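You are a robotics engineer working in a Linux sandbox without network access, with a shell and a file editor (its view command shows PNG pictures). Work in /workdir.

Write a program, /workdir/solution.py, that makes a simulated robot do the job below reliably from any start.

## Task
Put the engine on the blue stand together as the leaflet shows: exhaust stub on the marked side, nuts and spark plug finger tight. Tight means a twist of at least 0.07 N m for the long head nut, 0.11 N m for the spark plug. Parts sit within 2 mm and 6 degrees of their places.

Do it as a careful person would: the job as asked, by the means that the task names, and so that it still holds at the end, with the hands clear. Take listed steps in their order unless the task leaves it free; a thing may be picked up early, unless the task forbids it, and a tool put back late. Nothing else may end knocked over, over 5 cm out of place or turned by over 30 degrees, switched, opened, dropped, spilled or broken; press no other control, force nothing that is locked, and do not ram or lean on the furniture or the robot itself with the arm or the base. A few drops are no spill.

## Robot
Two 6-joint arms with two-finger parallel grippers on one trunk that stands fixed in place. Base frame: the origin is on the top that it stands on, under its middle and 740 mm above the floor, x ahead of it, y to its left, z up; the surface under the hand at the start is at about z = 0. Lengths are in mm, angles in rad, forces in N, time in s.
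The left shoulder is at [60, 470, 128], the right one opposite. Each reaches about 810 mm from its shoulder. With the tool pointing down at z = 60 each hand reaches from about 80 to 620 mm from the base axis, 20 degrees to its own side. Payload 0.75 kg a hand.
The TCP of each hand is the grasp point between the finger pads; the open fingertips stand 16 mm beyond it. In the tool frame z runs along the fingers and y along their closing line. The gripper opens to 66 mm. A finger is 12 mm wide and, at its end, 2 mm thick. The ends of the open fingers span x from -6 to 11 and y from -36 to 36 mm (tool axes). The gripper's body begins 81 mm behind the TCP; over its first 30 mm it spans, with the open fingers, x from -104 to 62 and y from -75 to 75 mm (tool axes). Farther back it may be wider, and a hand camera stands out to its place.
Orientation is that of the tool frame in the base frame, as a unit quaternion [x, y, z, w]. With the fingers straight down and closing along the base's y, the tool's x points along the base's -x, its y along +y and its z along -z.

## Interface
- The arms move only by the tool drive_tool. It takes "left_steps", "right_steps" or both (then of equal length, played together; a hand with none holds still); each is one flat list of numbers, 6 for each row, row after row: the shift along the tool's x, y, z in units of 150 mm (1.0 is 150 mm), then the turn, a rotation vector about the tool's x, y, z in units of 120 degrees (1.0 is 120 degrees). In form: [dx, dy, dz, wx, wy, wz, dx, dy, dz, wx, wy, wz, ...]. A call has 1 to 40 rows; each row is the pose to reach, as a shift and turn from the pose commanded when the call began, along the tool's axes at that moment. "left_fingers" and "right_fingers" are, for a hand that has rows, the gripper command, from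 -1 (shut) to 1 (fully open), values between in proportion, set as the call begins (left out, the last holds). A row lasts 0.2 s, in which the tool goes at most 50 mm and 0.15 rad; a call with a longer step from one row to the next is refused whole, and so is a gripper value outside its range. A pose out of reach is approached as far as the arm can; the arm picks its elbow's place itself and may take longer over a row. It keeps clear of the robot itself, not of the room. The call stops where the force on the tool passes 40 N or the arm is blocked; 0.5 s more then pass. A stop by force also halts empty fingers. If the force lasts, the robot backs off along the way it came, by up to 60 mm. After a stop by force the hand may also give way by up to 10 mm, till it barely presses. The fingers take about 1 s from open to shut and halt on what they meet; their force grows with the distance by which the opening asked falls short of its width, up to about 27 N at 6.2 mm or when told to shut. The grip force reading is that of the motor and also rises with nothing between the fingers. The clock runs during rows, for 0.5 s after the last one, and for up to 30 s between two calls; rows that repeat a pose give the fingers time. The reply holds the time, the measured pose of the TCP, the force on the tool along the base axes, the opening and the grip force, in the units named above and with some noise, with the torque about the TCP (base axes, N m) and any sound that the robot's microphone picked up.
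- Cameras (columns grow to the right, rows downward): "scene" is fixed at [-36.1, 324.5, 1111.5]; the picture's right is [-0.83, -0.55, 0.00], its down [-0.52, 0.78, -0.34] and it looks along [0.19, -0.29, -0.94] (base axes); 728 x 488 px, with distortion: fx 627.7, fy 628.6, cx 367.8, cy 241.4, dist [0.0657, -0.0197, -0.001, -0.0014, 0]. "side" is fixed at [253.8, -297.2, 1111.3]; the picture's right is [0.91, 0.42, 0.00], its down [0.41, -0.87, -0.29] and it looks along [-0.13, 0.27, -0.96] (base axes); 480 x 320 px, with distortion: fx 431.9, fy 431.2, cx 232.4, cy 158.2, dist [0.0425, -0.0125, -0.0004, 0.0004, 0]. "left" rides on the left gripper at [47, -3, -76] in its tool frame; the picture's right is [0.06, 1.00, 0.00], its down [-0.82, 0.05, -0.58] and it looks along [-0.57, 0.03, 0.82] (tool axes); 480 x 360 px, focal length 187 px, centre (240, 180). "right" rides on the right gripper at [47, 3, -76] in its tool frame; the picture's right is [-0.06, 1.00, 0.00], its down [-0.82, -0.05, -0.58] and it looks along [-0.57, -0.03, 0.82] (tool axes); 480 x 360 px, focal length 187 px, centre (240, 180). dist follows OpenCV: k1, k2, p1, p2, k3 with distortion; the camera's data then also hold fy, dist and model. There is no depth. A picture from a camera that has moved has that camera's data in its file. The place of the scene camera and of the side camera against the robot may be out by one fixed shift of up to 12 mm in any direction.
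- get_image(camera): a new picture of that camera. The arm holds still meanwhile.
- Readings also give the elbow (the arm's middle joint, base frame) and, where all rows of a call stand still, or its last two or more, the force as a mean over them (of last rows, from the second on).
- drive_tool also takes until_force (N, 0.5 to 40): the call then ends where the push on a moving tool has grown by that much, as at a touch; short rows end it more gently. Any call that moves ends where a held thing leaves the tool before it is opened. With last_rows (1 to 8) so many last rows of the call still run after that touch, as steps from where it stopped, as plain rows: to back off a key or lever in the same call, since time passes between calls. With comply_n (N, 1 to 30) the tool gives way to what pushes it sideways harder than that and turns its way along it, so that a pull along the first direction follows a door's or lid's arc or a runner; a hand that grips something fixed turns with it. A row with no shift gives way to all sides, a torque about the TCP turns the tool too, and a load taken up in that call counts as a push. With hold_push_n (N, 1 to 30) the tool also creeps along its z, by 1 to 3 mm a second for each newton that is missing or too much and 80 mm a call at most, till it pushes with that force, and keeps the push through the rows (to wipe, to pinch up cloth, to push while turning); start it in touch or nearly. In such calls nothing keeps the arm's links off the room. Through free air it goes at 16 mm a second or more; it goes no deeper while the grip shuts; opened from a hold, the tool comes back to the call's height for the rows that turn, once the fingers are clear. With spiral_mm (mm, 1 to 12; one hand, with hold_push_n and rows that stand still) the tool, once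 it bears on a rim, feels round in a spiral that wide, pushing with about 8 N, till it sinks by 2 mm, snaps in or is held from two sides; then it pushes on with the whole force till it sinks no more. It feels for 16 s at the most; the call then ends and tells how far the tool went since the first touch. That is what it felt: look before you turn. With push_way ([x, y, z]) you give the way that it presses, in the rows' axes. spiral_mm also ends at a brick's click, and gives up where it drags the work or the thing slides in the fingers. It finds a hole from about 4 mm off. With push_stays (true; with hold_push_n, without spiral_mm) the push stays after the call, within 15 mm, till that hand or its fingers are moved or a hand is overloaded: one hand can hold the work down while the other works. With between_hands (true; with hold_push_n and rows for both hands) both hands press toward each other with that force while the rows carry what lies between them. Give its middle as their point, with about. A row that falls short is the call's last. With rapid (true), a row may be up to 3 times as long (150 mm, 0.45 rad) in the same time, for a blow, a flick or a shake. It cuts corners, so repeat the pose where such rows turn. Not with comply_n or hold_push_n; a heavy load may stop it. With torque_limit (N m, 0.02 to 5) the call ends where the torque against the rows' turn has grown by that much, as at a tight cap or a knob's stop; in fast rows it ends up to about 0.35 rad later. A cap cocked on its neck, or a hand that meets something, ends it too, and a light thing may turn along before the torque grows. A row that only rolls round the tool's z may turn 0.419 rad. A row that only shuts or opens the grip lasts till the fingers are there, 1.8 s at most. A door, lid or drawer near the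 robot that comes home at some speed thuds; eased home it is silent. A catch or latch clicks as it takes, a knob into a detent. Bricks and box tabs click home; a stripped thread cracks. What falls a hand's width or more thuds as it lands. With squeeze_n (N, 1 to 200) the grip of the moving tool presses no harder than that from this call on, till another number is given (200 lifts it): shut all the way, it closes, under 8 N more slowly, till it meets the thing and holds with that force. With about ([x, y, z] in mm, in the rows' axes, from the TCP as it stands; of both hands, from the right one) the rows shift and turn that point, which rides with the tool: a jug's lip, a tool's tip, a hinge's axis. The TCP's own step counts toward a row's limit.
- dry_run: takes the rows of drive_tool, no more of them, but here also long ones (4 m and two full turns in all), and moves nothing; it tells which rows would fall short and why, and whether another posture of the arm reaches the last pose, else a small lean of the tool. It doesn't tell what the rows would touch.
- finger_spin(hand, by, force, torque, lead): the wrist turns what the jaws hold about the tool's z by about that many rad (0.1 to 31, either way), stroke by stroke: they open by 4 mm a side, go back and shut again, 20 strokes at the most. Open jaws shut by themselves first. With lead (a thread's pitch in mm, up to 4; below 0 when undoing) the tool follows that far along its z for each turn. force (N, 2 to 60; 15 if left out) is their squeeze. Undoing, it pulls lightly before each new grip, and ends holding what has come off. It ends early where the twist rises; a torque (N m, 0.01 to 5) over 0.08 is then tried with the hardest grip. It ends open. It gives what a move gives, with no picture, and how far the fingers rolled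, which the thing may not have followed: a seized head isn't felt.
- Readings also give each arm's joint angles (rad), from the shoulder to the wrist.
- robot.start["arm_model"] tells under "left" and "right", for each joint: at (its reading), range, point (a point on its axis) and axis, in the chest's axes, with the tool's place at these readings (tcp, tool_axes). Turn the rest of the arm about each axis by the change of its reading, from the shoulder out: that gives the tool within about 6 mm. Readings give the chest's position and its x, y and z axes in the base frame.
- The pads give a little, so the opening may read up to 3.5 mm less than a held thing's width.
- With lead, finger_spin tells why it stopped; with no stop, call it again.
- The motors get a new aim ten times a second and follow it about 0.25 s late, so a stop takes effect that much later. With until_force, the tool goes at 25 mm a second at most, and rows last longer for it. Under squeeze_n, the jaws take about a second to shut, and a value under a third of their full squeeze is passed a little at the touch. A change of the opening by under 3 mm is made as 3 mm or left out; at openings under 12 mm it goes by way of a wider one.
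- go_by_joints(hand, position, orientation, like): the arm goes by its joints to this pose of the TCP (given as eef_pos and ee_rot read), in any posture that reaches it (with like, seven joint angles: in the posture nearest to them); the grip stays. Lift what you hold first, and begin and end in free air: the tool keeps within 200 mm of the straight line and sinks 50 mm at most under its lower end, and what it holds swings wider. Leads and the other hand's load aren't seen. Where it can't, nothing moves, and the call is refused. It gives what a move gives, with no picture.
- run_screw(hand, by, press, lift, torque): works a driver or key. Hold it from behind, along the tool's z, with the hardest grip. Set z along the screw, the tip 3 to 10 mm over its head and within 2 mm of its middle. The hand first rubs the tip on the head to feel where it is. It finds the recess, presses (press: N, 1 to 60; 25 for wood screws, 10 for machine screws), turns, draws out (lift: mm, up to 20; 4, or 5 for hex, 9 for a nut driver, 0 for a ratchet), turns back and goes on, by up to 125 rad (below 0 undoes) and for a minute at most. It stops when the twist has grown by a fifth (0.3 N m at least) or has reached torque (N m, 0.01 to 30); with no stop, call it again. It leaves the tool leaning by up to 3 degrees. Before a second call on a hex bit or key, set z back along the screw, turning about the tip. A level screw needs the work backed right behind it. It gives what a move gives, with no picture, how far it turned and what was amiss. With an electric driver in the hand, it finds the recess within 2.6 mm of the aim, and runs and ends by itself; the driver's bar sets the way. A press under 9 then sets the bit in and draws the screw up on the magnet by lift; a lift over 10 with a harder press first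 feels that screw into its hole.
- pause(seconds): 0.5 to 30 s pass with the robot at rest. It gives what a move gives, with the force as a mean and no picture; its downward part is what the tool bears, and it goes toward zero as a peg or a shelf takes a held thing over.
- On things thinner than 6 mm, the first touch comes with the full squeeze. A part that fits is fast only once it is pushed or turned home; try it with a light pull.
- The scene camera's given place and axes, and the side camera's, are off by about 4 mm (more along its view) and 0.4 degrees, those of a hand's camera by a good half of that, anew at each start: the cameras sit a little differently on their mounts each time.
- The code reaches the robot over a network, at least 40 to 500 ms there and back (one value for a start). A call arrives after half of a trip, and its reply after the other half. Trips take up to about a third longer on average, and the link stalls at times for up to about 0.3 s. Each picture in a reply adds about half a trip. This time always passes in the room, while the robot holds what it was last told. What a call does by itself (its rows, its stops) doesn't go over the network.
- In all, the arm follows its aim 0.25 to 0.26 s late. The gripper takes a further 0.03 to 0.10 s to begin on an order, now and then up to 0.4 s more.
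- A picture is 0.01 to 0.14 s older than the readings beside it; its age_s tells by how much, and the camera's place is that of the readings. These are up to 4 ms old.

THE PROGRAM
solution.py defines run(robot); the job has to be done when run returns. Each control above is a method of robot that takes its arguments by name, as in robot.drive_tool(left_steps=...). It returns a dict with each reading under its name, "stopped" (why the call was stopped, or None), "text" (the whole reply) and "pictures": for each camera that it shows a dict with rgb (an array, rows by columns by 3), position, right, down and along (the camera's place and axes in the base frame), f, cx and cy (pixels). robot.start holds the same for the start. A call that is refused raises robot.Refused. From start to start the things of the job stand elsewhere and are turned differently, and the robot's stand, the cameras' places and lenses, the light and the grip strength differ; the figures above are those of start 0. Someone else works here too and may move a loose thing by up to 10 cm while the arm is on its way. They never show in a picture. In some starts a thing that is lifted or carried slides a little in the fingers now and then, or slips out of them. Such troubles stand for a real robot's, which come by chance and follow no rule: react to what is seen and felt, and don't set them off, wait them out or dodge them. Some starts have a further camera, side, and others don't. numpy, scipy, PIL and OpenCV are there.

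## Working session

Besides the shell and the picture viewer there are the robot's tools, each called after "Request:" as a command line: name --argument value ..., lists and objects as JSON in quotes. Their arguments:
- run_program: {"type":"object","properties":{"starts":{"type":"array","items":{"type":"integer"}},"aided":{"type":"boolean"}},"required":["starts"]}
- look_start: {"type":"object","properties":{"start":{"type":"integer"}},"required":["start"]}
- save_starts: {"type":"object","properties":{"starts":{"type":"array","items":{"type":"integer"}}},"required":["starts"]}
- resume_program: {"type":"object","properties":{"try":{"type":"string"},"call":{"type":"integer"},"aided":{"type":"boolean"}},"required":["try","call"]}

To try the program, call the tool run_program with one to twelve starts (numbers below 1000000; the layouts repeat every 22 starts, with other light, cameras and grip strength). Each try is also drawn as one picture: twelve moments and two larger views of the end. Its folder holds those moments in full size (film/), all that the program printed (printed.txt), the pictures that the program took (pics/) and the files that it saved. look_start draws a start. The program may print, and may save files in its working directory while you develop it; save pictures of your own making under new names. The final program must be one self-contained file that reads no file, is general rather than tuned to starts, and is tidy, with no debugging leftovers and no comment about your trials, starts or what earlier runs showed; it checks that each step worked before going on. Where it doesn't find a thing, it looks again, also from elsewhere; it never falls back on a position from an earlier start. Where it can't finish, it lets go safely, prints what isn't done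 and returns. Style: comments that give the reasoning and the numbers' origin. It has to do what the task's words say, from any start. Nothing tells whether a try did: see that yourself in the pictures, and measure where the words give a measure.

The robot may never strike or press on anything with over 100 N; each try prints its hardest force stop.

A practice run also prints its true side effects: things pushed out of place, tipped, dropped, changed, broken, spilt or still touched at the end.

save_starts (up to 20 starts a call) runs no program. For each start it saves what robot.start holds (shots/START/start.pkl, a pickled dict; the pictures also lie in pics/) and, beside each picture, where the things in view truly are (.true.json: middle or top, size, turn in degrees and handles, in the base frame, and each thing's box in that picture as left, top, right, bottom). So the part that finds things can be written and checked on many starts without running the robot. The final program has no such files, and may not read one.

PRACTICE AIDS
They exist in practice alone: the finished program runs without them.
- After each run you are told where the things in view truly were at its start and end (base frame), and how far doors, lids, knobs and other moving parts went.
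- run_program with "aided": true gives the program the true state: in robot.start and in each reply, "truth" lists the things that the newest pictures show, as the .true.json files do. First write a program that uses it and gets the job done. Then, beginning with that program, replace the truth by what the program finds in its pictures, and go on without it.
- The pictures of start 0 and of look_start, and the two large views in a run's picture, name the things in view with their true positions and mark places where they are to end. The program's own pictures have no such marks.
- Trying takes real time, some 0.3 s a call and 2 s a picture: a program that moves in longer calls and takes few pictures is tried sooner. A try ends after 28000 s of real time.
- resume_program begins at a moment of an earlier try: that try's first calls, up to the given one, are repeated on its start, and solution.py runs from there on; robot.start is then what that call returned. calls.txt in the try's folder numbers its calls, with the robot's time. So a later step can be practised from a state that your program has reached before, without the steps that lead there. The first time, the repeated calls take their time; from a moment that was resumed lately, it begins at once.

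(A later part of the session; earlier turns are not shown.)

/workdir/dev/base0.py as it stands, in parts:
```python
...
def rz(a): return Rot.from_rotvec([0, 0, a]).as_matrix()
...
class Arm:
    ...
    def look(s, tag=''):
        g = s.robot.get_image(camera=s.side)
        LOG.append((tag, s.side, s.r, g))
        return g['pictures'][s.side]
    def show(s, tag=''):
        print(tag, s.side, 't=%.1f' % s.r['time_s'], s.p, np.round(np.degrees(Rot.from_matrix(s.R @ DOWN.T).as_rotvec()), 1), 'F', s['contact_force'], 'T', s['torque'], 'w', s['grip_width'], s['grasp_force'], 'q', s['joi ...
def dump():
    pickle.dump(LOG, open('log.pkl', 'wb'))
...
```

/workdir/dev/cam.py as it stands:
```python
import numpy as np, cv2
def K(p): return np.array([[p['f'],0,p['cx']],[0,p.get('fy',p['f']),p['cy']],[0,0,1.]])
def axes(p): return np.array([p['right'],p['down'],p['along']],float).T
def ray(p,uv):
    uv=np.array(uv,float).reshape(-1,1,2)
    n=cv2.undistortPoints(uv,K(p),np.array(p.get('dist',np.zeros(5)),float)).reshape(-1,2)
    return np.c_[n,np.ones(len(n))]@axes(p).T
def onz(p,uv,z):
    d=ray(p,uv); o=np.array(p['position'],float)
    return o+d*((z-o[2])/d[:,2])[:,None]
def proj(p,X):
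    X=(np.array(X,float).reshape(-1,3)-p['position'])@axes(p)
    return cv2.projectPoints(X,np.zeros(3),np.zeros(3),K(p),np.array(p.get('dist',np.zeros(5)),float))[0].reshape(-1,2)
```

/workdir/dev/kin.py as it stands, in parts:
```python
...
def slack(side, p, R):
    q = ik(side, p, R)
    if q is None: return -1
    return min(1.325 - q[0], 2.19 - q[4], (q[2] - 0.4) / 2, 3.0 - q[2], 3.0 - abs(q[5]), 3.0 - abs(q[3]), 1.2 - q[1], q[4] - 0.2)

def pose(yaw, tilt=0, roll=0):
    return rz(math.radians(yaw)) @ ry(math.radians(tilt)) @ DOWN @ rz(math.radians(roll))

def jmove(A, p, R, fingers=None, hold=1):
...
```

```bash
cd /workdir; cat > dev/e3.py <<'EOF'
def view(A, tgt, yaw, tilt, d, tag, via=True):
    R = pose(yaw, tilt)
    p = np.array(tgt, float) - R @ [22, 0, d]
    if slack(A.side, p, R) < 0:
        print('skip', tag, yaw, tilt, d); return
    if via:
        jmove(A, np.r_[A.p[:2], max(A.p[2], min(A.p[2] + 60, 250))], A.R) if slack(A.side, A.p + [0, 0, 60], A.R) > 0 and A.p[2] < 200 else None
    jmove(A, p, R); A.show(tag); A.look(tag)
def run(robot):
    L, Rr = Arm(robot, 'left'), Arm(robot, 'right')
    # the gripper itself
    jmove(Rr, [330, -200, 230], pose(0))
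    jmove(L, [310, 60, 370], pose(-90, -75)); L.show(); L.look('grip')
    jmove(Rr, [330, -200, 230], pose(90)); L.look('grip')
    jmove(L, [300, 300, 300], pose(-60, -20))
    e = [203, 10, 150]
    for yaw, tilt, d in ((90, -15, 110), (90, -35, 100), (90, -60, 100), (120, -50, 100), (140, -40, 110), (60, -10, 110), (0, 5, 110)):
        view(Rr, e, yaw, tilt, d, 'eng')
    jmove(Rr, [250, -250, 250], pose(60, -10))
    b = [121, -221, 20]
    for t, yaw, tilt, d in ((b, 0, 20, 150), (b, 90, -10, 120), ([52, -192, 20], 10, 38, 60), ([52, -192, 20], 170, -45, 70), ([89, -296, 50], 170, -50, 70), ([89, -296, 50], 170, -70, 70), ([150, -220, 20], 170, -50, 50), ([150, -220, 20], 90, 0, 50)):
        view(Rr, t, yaw, tilt, d, 'board')
    jmove(Rr, [250, -300, 250], pose(60, -10))
    for yaw, tilt, d in ((-90, -15, 110), (-90, -35, 100), (-90, -60, 100), (-120, -50, 100), (-60, -10, 110), (0, 5, 110)):
        view(L, e, yaw, tilt, d, 'eng')
    c = [280, 133, 45]
    for yaw, tilt, d in ((-80, -5, 85), (-80, -35, 85), (-80, -65, 85), (-45, -55, 85), (-20, -35, 95)):
        view(L, c, yaw, tilt, d, 'cyl')
    c = [206, 376, 15]
    for yaw, tilt, d in ((0, 5, 60), (-90, 0, 60), (-150, -40, 60), (180, -55, 60), (90, -45, 60)):
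        view(L, c, yaw, tilt, d, 'head')
    for c, yaw, tilt, d in (([99, 252, 22], 0, 22, 60), ([99, 252, 22], -170, -50, 60), ([80, 149, 22], -10, 25, 65), ([90, 200, 22], -170, -60, 90)):
        view(L, c, yaw, tilt, d, 'gask')
    jmove(L, [300, 300, 250], pose(0, -20))
    for y in (300, 200, 110):
        view(L, [435, y, 45], 0, -50, 60, 'leaf', False)
    dump()
EOF
cat dev/base0.py dev/kin.py dev/e3.py > solution.py
```

```text
(no output)
```

Request:
run_program --starts '[22]' --aided true

```text
start 22: the program ran to its end; ended at 186 s after 110 calls; force stops 1, the hardest at 56 N; side effects: none; picture: runs/007_start22/film.png
truly, at the start (base frame, mm): dowel sleeve middle [44.0, -169.0, 20.0], turned -70.0 degrees; dowel sleeve middle [61.0, -216.0, 20.0], turned -70.0 degrees; base gasket middle [99.0, 252.0, 22.0], turned -100.0 degrees; cylinder middle [280.0, 133.0, 39.0], turned -79.0 degrees; head gasket middle [80.0, 149.0, 22.0], turned -100.0 degrees; cylinder head middle [206.0, 376.0, 11.0], turned -98.0 degrees; head washer middle [91.0, -152.0, 22.0], turned -70.0 degrees; head washer middle [108.0, -199.0, 22.0], turned -70.0 degrees; head washer middle [125.0, -246.0, 22.0], turned -70.0 degrees; head washer middle [141.0, -293.0, 22.0], turned -70.0 degrees; long head nut middle [138.0, -135.0, 22.0], turned -70.0 degrees; long head nut middle [155.0, -182.0, 22.0], turned -70.0 degrees; long head nut middle [172.0, -229.0, 22.0], turned -70.0 degrees; long head nut middle [188.0, -277.0, 22.0], turned -70.0 degrees; spark plug middle [89.0, -296.0, 52.0], turned -70.0 degrees; engine parts board middle [121.0, -221.0, 14.0], turned -70.0 degrees
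truly, at the end (base frame, mm): dowel sleeve middle [44.0, -169.0, 20.0], turned -70.0 degrees; dowel sleeve middle [61.0, -216.0, 20.0], turned -70.0 degrees; base gasket middle [99.0, 252.0, 22.0], turned -100.0 degrees; cylinder middle [280.0, 133.0, 39.0], turned -79.0 degrees; head gasket middle [80.0, 149.0, 22.0], turned -100.0 degrees; cylinder head middle [206.0, 376.0, 11.0], turned -98.0 degrees; head washer middle [91.0, -152.0, 22.0], turned -70.0 degrees; head washer middle [108.0, -199.0, 22.0], turned -70.0 degrees; head washer middle [125.0, -246.0, 22.0], turned -70.0 degrees; head washer middle [141.0, -293.0, 22.0], turned -70.0 degrees; long head nut middle [138.0, -135.0, 22.0], turned -70.0 degrees; long head nut middle [155.0, -182.0, 22.0], turned -70.0 degrees; long head nut middle [171.0, -230.0, 22.0], turned -71.0 degrees; long head nut middle [188.0, -277.0, 22.0], turned -70.0 degrees; spark plug middle [89.0, -296.0, 52.0], turned -70.0 degrees; engine leaflet middle [512.0, 214.0, 133.0], turned -86.0 degrees
, 0.1] T [0.0, 0.04, 0.02] w 66.0 0.0 q [0.796, -0.155, 0.0, 2.222, 0.585, 0.637, -0.997]
cyl left t=100.0 [271.5 194.5 111.9] [-45.5 -55.1 -70.6] F [0.6, -1.8, 1.1] T [0.06, 0.0, 0.0] w 66.0 0.1 q [0.49, -0.119, 0.0, 2.621, 1.864, 0.848, -2.48]
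cyl left t=106.3 [246.2 171.6 121. ] [-21.4 -53.4 -40.7] F [0.2, -0.4, 2.0] T [0.02, -0.04, 0.01] w 66.0 0.1 q [1.22, -0.288, 0.0, 2.592, -1.801, 0.382, 2.077]
cyl left t=110.0 [249.  148.  140.8] [ -6.2 -35.2 -19. ] F [-0.6, 3.3, -0.4] T [-0.04, -0.01, -0.04] w 66.0 0.1 q [1.295, -0.12, 0.0, 2.138, -0.677, 0.853, 1.339]
head left t=114.2 [236.  367.1  75.5] [-1.5  4.5 -0.8] F [1.1, -2.2, -1.2] T [-0.02, -0.02, 0.02] w 66.0 0.1 q [0.473, -0.328, 0.0, 2.449, 0.066, 1.082, 0.424]
head left t=119.6 [212.3 353.3  79.8] [  0.4  -0.6 -88.4] F [1.7, -1.7, 0.7] T [0.03, 0.06, 0.07] w 66.0 0.1 q [0.66, -0.436, 0.0, 2.513, -0.007, 1.052, -0.881]
head left t=124.7 [224.7 382.4  78.6] [ -51.7  -14.2 -143.1] F [-3.0, -0.2, -0.7] T [0.08, -0.05, 0.01] w 66.0 0.0 q [0.087, -0.028, 0.0, 2.318, 0.375, 1.461, -2.709]
head left t=128.4 [246.4 377.3  71.7] [ -81.7   -0.5 -159.5] F [-3.1, 0.6, 0.6] T [0.01, -0.06, 0.05] w 66.0 0.0 q [0.253, 0.297, 0.0, 2.046, 0.22, 1.724, -2.948]
head left t=140.6 [210.7 347.1  74.9] [ 35.2 -35.7  85.3] F [1.3, -2.0, -0.7] T [0.03, 0.08, 0.0] w 66.0 0.1 q [1.056, 0.091, 0.0, 2.238, -0.36, 1.536, 2.784]
gask left t=146.7 [142.7 248.6  72.2] [-0.1 21.4 -0.7] F [1.6, -2.6, -0.4] T [0.08, 0.04, 0.03] w 66.0 0.0 q [0.958, -0.108, 0.0, 2.3, 0.328, 1.192, 0.787]
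gask left t=155.1 [134.9 252.5  83. ] [ -70.7   -7.5 -155.6] F [0.2, -0.9, 1.4] T [0.07, -0.02, -0.03] w 66.0 0.1 q [0.703, 0.059, 0.0, 2.286, 0.635, 1.447, -2.566]
gask left t=163.5 [132.7 142.7  74.4] [ 2.2 24.2 -9.8] F [-1.3, 3.3, 0.1] T [-0.02, 0.09, 0.0] w 66.0 0.0 q [1.148, 0.197, 0.0, 1.911, 0.36, 1.299, 0.829]
gask left t=171.9 [156.5 207.   94. ] [ -84.9   -9.3 -149.5] F [0.6, -0.6, 1.0] T [0.04, -0.07, 0.05] w 66.0 0.0 q [0.716, 0.258, 0.0, 2.073, 0.742, 1.604, -2.566]
leaf left t=182.1 [407.8 293.3 113.9] [ -1.2 -51.4   0.7] F [1.5, -0.6, 1.6] T [0.03, 0.0, 0.03] w 66.0 0.0 q [0.738, -0.098, 0.0, 2.37, -1.382, 0.555, 1.881]
leaf left t=184.0 [401.7 207.7  95. ] [  0.6 -49.4   0. ] F [-0.6, 2.2, 0.5] T [-0.08, -0.02, 0.0] w 66.0 0.1 q [0.946, 0.124, 0.0, 2.149, -1.234, 0.717, 1.871]
leaf left t=186.0 [402.8 108.8 100.2] [  0.1 -50.1   0. ] F [-1.6, 3.6, 0.1] T [-0.03, -0.02, 0.01] w 66.0 0.1 q [1.087, 0.34, 0.0, 1.803, -1.096, 0.869, 1.784]
```

```bash
cd /workdir; grep -n -B1 -A1 -E "stopped|skip" runs/007*/printed.txt | cut -c1-200; cat > dev/mont.py <<'EOF'
import sys,pickle,cv2,numpy as np
def montage(ims,cols,out):
    while len(ims)%cols: ims.append(np.zeros_like(ims[0]))
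    cv2.imwrite(out,np.vstack([np.hstack(ims[i:i+cols]) for i in range(0,len(ims),cols)]))
if __name__=='__main__':
    L=pickle.load(open(sys.argv[1]+'/log.pkl','rb'))
    idx=eval(sys.argv[2]); x0,y0,x1,y1=eval(sys.argv[3]); sc=float(sys.argv[4]); cols=int(sys.argv[5])
    ims=[]
    for i in idx:
        im=L[i][3]['pictures'][L[i][1]]['rgb'][y0:y1,x0:x1,::-1]
        im=cv2.resize(im,None,fx=sc,fy=sc,interpolation=cv2.INTER_CUBIC)
        if len(sys.argv)>6: im=cv2.rotate(im,cv2.ROTATE_180)
        cv2.putText(im,str(i),(5,20),0,.7,(0,0,255),2); ims.append(im)
    montage(ims,cols,'v/a.png')
EOF
python3 -c "
import pickle
L=pickle.load(open('runs/007_start22/log.pkl','rb'))
print([(i,l[0]) for i,l in enumerate(L)])"; python3 dev/mont.py runs/007_start22 "range(0,2)" "(100,0,380,360)" 2 2 r
```

```text
7-eng right t=28.8 [203.2  12.9 260.6] [ 5.1 -8.8 60.7] F [-0.5, -3.5, -1.2] T [-0.07, 0.03, 0.02] w 66.0 0.0 q [1.299, 0.445, 0.0, 0.841, -0.04, 1.691, 0.229]
8:skip eng 0 5 110
9-board right t=34.7 [ 196.9 -221.4  156.9] [ 0.8 19.2 -0.2] F [0.3, 0.5, 1.0] T [0.02, -0.06, 0.03] w 66.0 0.1 q [0.881, -0.093, 0.0, 1.957, 0.267, 1.489, 0.833]
10-board right t=40.1 [ 127.5 -218.9  143.6] [ 7.1 -8.4 88.1] F [2.8, 3.9, -1.1] T [-0.06, 0.01, -0.06] w 66.0 0.1 q [1.283, -0.396, 0.0, 2.262, 0.038, 1.107, -0.274]
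11:  stopped: stopped in row 3 (right hand): the arm was blocked (upper arm on something outside); the commanded pose is now the measured one
12-board right t=45.5 [ 102.7 -184.4   51.3] [-3.5 37.7 10.2] F [-0.4, -3.2, 0.5] T [0.04, -0.09, -0.01] w 66.0 0.1 q [1.084, 0.222, 0.0, 2.072, 0.518, 1.333, 0.646]
--
23-eng left t=88.8 [231.4   6.8 258.3] [ 0.   4.6 -0.3] F [-0.1, 3.2, -0.2] T [0.01, -0.01, -0.05] w 66.0 0.1 q [1.185, 0.639, 0.0, 0.506, 0.084, 2.026, 1.215]
24:  stopped: stopped in row 11 (left hand): the force on the tool passed its limit at 56 N (the readings are from after the stop); the commanded pose is now the measured one
25-cyl left t=92.0 [279.3  47.4 180.2] [ -9.4  -4.9 -54.9] F [-0.1, -3.1, -1.9] T [0.2, 0.06, 0.36] w 66.0 0.0 q [1.056, 0.302, 0.0, 1.335, 0.091, 1.353, 0.08]
[(0, 'grip'), (1, 'grip'), (2, 'eng'), (3, 'eng'), (4, 'eng'), (5, 'eng'), (6, 'eng'), (7, 'eng'), (8, 'board'), (9, 'board'), (10, 'board'), (11, 'board'), (12, 'board'), (13, 'board'), (14, 'board'), (15, 'board'), (16, 'eng'), (17, 'eng'), (18, 'eng'), (19, 'eng'), (20, 'eng'), (21, 'eng'), (22, 'cyl'), (23, 'cyl'), (24, 'cyl'), (25, 'cyl'), (26, 'cyl'), (27, 'head'), (28, 'head'), (29, 'head'), (30, 'head'), (31, 'head'), (32, 'gask'), (33, 'gask'), (34, 'gask'), (35, 'gask'), (36, 'leaf'), (37, 'leaf'), (38, 'leaf')]
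```

View /workdir/v/a.png

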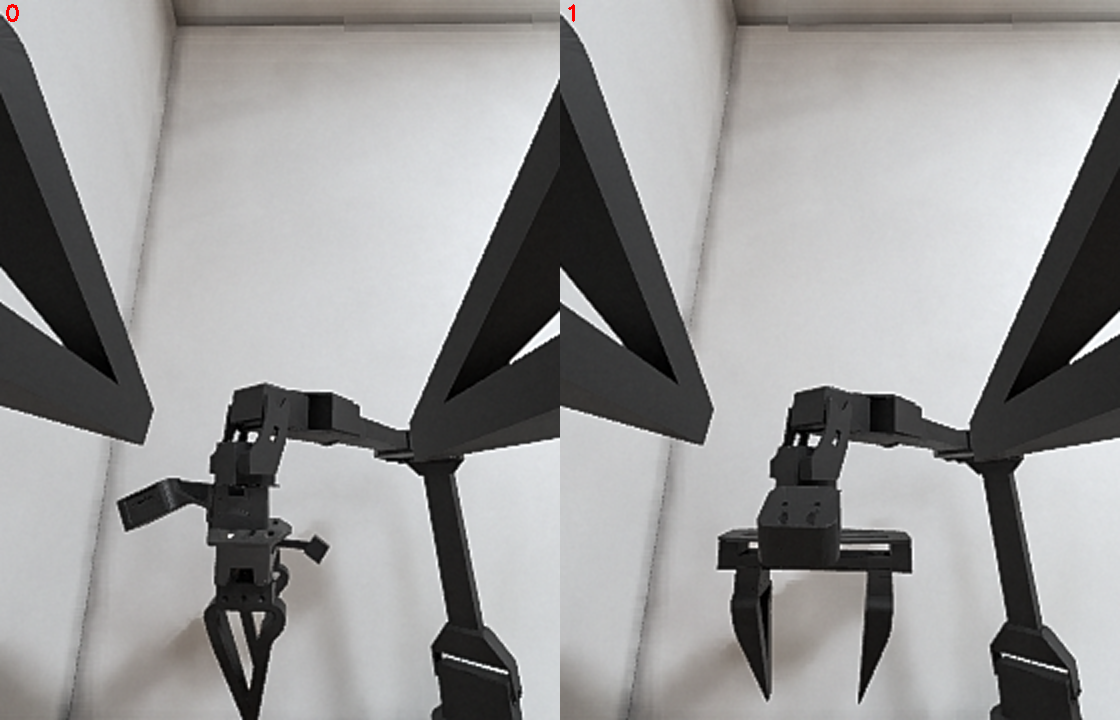

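```bash
cd /workdir; python3 dev/mont.py runs/007_start22 "[3,4,5,6,17,18,19,21]" "(150,0,330,190)" 2.7 4 r
```

```text
(no output)
```

View /workdir/v/a.png

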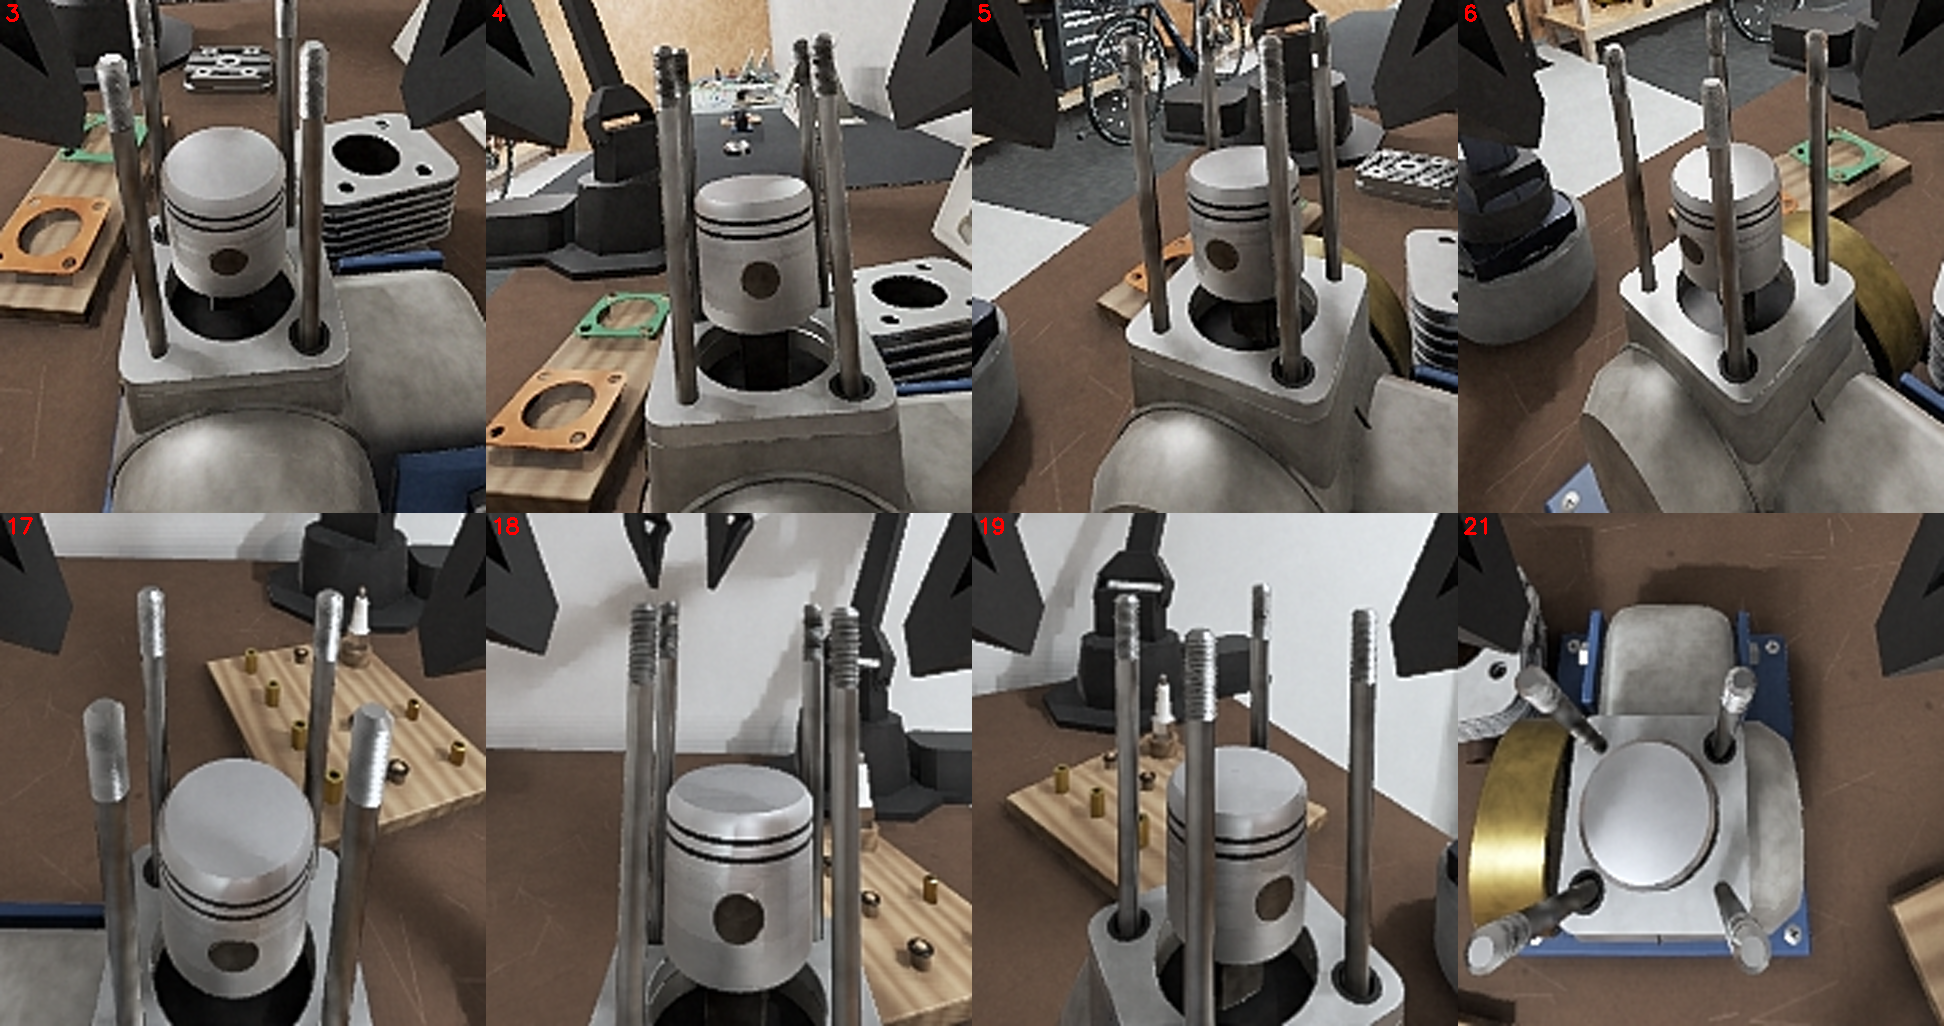

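```bash
cd /workdir; python3 dev/mont.py runs/007_start22 "[23,24,25,26,27,28,30,31,32,33,34,35]" "(150,0,330,170)" 2.7 4 r; cp v/a.png v/b.png;  python3 dev/mont.py runs/007_start22 "[10,11,12,13,14,15]" "(130,0,350,170)" 2.7 3 r
```

```text
(no output)
```

View /workdir/v/b.png

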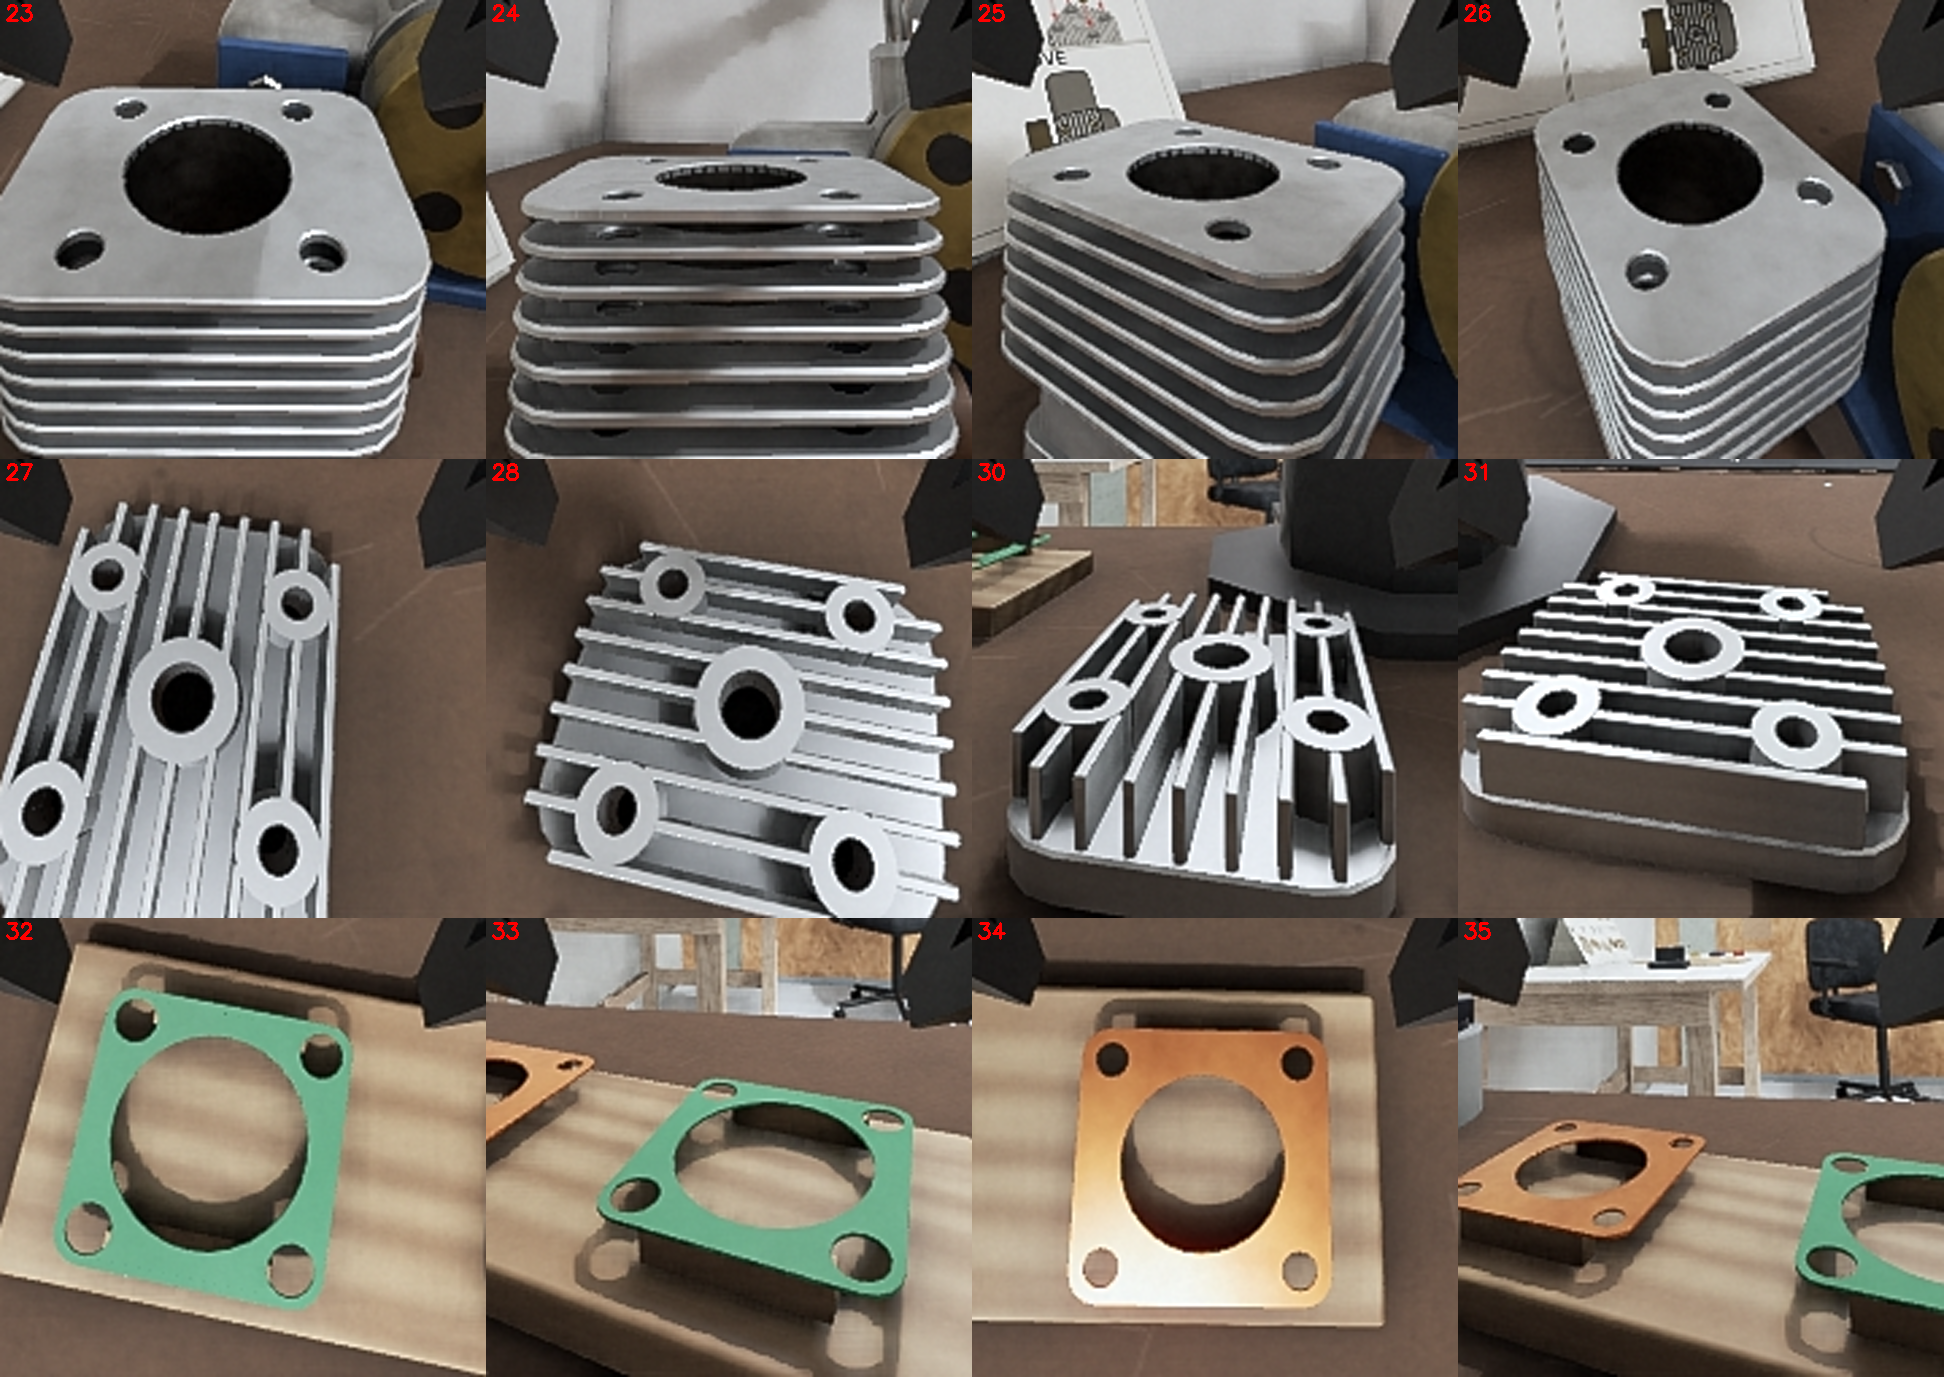

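View /workdir/v/a.png

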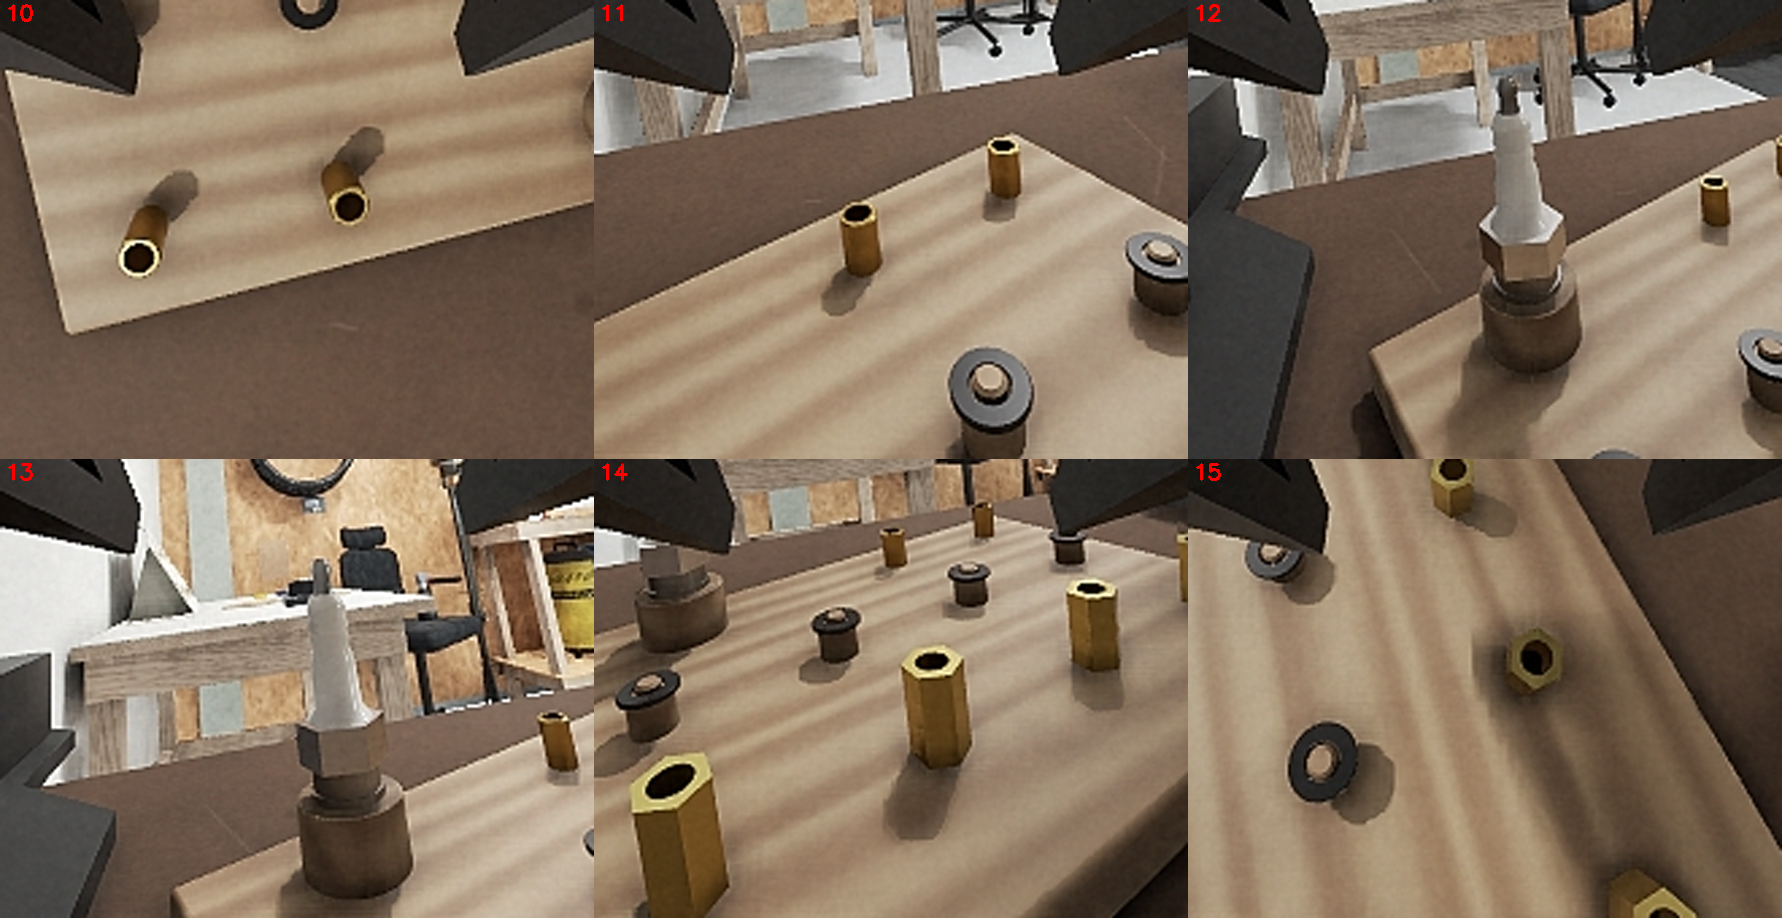

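```bash
cd /workdir; cat > dev/q1.py <<'EOF'
exec(open('dev/base0.py').read())
import sys; sys.path.insert(0,'dev')
from cam import *
from scipy.optimize import least_squares
L=pickle.load(open('runs/007_start22/log.pkl','rb'))
def px(m,col,row,H=190): return (330-(m[0]-486*col)/2.7-.5, H-(m[1]-2.7*H*row)/2.7-.5)
# stud index: (sx,sy)
obs={21:((3,1),{('t',1,1):(1533,682),('t',1,-1):(1741,680),('t',-1,1):(1484,952),('t',-1,-1):(1750,953),('f',-1,1):(1585,889),('f',1,-1):(1720,748),('f',-1,-1):(1722,888),('f',1,1):(1598,747),('p',0,0):(1646,815)}),
6:((3,0),{('t',-1,-1):(1612,48),('t',1,-1):(1712,84),('t',1,1):(1816,33),('t',-1,1):(1714,12),('f',-1,-1):(1648,287),('f',1,-1):(1738,366),('f',1,1):(1820,280),('p',0,0):(1725,168)}),
5:((2,0),{('t',-1,-1):(1131,37),('t',1,-1):(1270,38),('t',1,1):(1318,17),('f',-1,-1):(1161,328),('f',1,-1):(1292,372),('f',1,1):(1335,276),('p',0,0):(1242,166)}),
3:((0,0),{('t',-1,-1):(110,60),('t',1,-1):(315,47),('f',-1,-1):(158,352),('f',1,-1):(310,338),('p',0,0):(224,162)}),
19:((2,1),{('t',1,-1):(1127,599),('t',1,1):(1199,633),('t',-1,1):(1364,613),('t',-1,-1):(1261,587),('f',1,-1):(1130,922),('f',-1,1):(1357,985),('p',0,0):(1238,770)}),
}
ids=list(obs)
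def res(x):
    ex,ey,ez,yaw,Ls,ph=x[:6]; r=[]
    for k,i in enumerate(ids):
        d=x[6+6*k:12+6*k]; p=dict(L[i][3]['pictures'][L[i][1]])
        R=Rot.from_rotvec(d[3:]).as_matrix()
        for a in('right','down','along'): p[a]=R@p[a]
        p['position']=p['position']+d[:3]
        for (t,sx,sy),m in obs[i][1].items():
            X=rz(yaw)@[24*sx,24*sy,{'t':Ls,'f':0,'p':ph}[t]]+[ex,ey,ez]
            r+=list((proj(p,X)[0]-px(m,*obs[i][0]))/.7)
        r+=list(d[:3]/8)+list(d[3:]/.06)
    return np.array(r)
s=least_squares(res,np.r_[203,10,105,0,110,55,np.zeros(6*len(ids))])
print(s.x[:6].round(2),np.sqrt(np.mean(s.fun**2)))
for k,i in enumerate(ids): print(i,s.x[6+6*k:9+6*k].round(1),np.degrees(s.x[9+6*k:12+6*k]).round(1))
EOF
python3 dev/q1.py; python3 - <<'EOF'
import json,glob,numpy as np
# board layout in board frame
for i in (6,8,11,12,13,14,15,16,18,20,21,22):
    T={}
    for f in glob.glob(f'/workdir/shots/{i}/pics/*.true.json'):
        for t in json.load(open(f))['things']: T[(t['name'],tuple(t['centre']))]=t
    b=[t for t in T.values() if t['name']=='engine parts board'][0]
    a=np.radians(b['yaw']); R=np.array([[np.cos(a),np.sin(a)],[-np.sin(a),np.cos(a)]])
    print(i,sorted([(k[0][-3:],*np.round(R@(np.array(k[1][:2])-b['centre'][:2])).astype(int).tolist()) for k in T if k[0] in('dowel sleeve','head washer','long head nut','spark plug')]))
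EOF
```

```text
[197.05  23.97 119.22   0.   101.86  52.95] 0.6687381736400299
21 [ 1.5  6.1 -0.5] [-1.1  0.5 -2.6]
6 [ 2.7 -0.9  0.2] [-4.1 -0.2  0.1]
5 [-0.1 -2.  -2.3] [-3.   0.9  1.2]
3 [ 1.3 -0.9 -0.7] [-2.5 -0.1 -0.4]
19 [-5.5 -2.3  3.3] [-2.3 -1.7 -0.5]
6 [('eve', -75, -55), ('eve', -25, -55), ('her', -75, -5), ('her', -25, -5), ('her', 25, -4), ('her', 75, -4), ('lug', 61, -54), ('nut', -75, 45), ('nut', -25, 45), ('nut', 25, 46), ('nut', 75, 46)]
8 [('her', -74, -5), ('her', -25, -5), ('her', 25, -5), ('her', 74, -5), ('lug', 60, -55), ('nut', -75, 46), ('nut', -25, 45), ('nut', 26, 45), ('nut', 75, 45)]
11 [('eve', -26, -55), ('her', -75, -5), ('her', -25, -6), ('her', 25, -6), ('her', 75, -6), ('lug', 59, -56), ('nut', -74, 45), ('nut', -25, 45), ('nut', 25, 44), ('nut', 75, 44)]
12 [('eve', -75, -54), ('eve', -25, -55), ('her', -75, -4), ('her', -25, -4), ('her', 25, -5), ('her', 76, -5), ('lug', 60, -55), ('nut', -74, 45), ('nut', -24, 45), ('nut', 25, 45), ('nut', 75, 45)]
13 [('her', -75, -5), ('her', -25, -4), ('her', 26, -5), ('her', 75, -4), ('lug', 61, -54), ('nut', -75, 45), ('nut', -25, 45), ('nut', 25, 46), ('nut', 75, 46)]
14 [('eve', -75, -55), ('eve', -24, -55), ('her', -75, -5), ('her', -25, -5), ('her', 25, -5), ('her', 75, -5), ('lug', 60, -55), ('nut', -75, 45), ('nut', -25, 45), ('nut', 25, 45), ('nut', 74, 45)]
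15 [('her', -75, -5), ('her', -25, -5), ('her', 26, -5), ('her', 75, -5), ('lug', 60, -56), ('nut', -74, 45), ('nut', -25, 45), ('nut', 26, 45), ('nut', 76, 44)]
16 [('eve', -75, -55), ('eve', -25, -55), ('her', -75, -5), ('her', -26, -5), ('her', 25, -5), ('her', 75, -5), ('lug', 60, -55), ('nut', -76, 45), ('nut', -26, 45), ('nut', 25, 45), ('nut', 74, 45)]
18 [('eve', -75, -55), ('eve', -24, -55), ('her', -75, -5), ('her', -25, -5), ('her', 26, -5), ('her', 75, -5), ('lug', 60, -54), ('nut', -75, 44), ('nut', -25, 45), ('nut', 25, 46), ('nut', 75, 46)]
20 [('her', -25, -4), ('her', 75, -5), ('lug', 59, -55), ('nut', -75, 46), ('nut', -25, 46), ('nut', 26, 45), ('nut', 75, 45)]
21 [('eve', -75, -55), ('eve', -25, -55), ('her', -75, -5), ('her', -25, -5), ('her', 25, -4), ('her', 75, -5), ('lug', 60, -55), ('nut', -75, 45), ('nut', -25, 45), ('nut', 25, 46), ('nut', 75, 45)]
22 [('eve', -75, -55), ('eve', -25, -55), ('her', -75, -5), ('her', -25, -5), ('her', 25, -5), ('her', 74, -6), ('lug', 60, -56), ('nut', -75, 45), ('nut', -25, 45), ('nut', 25, 45), ('nut', 76, 44)]
```

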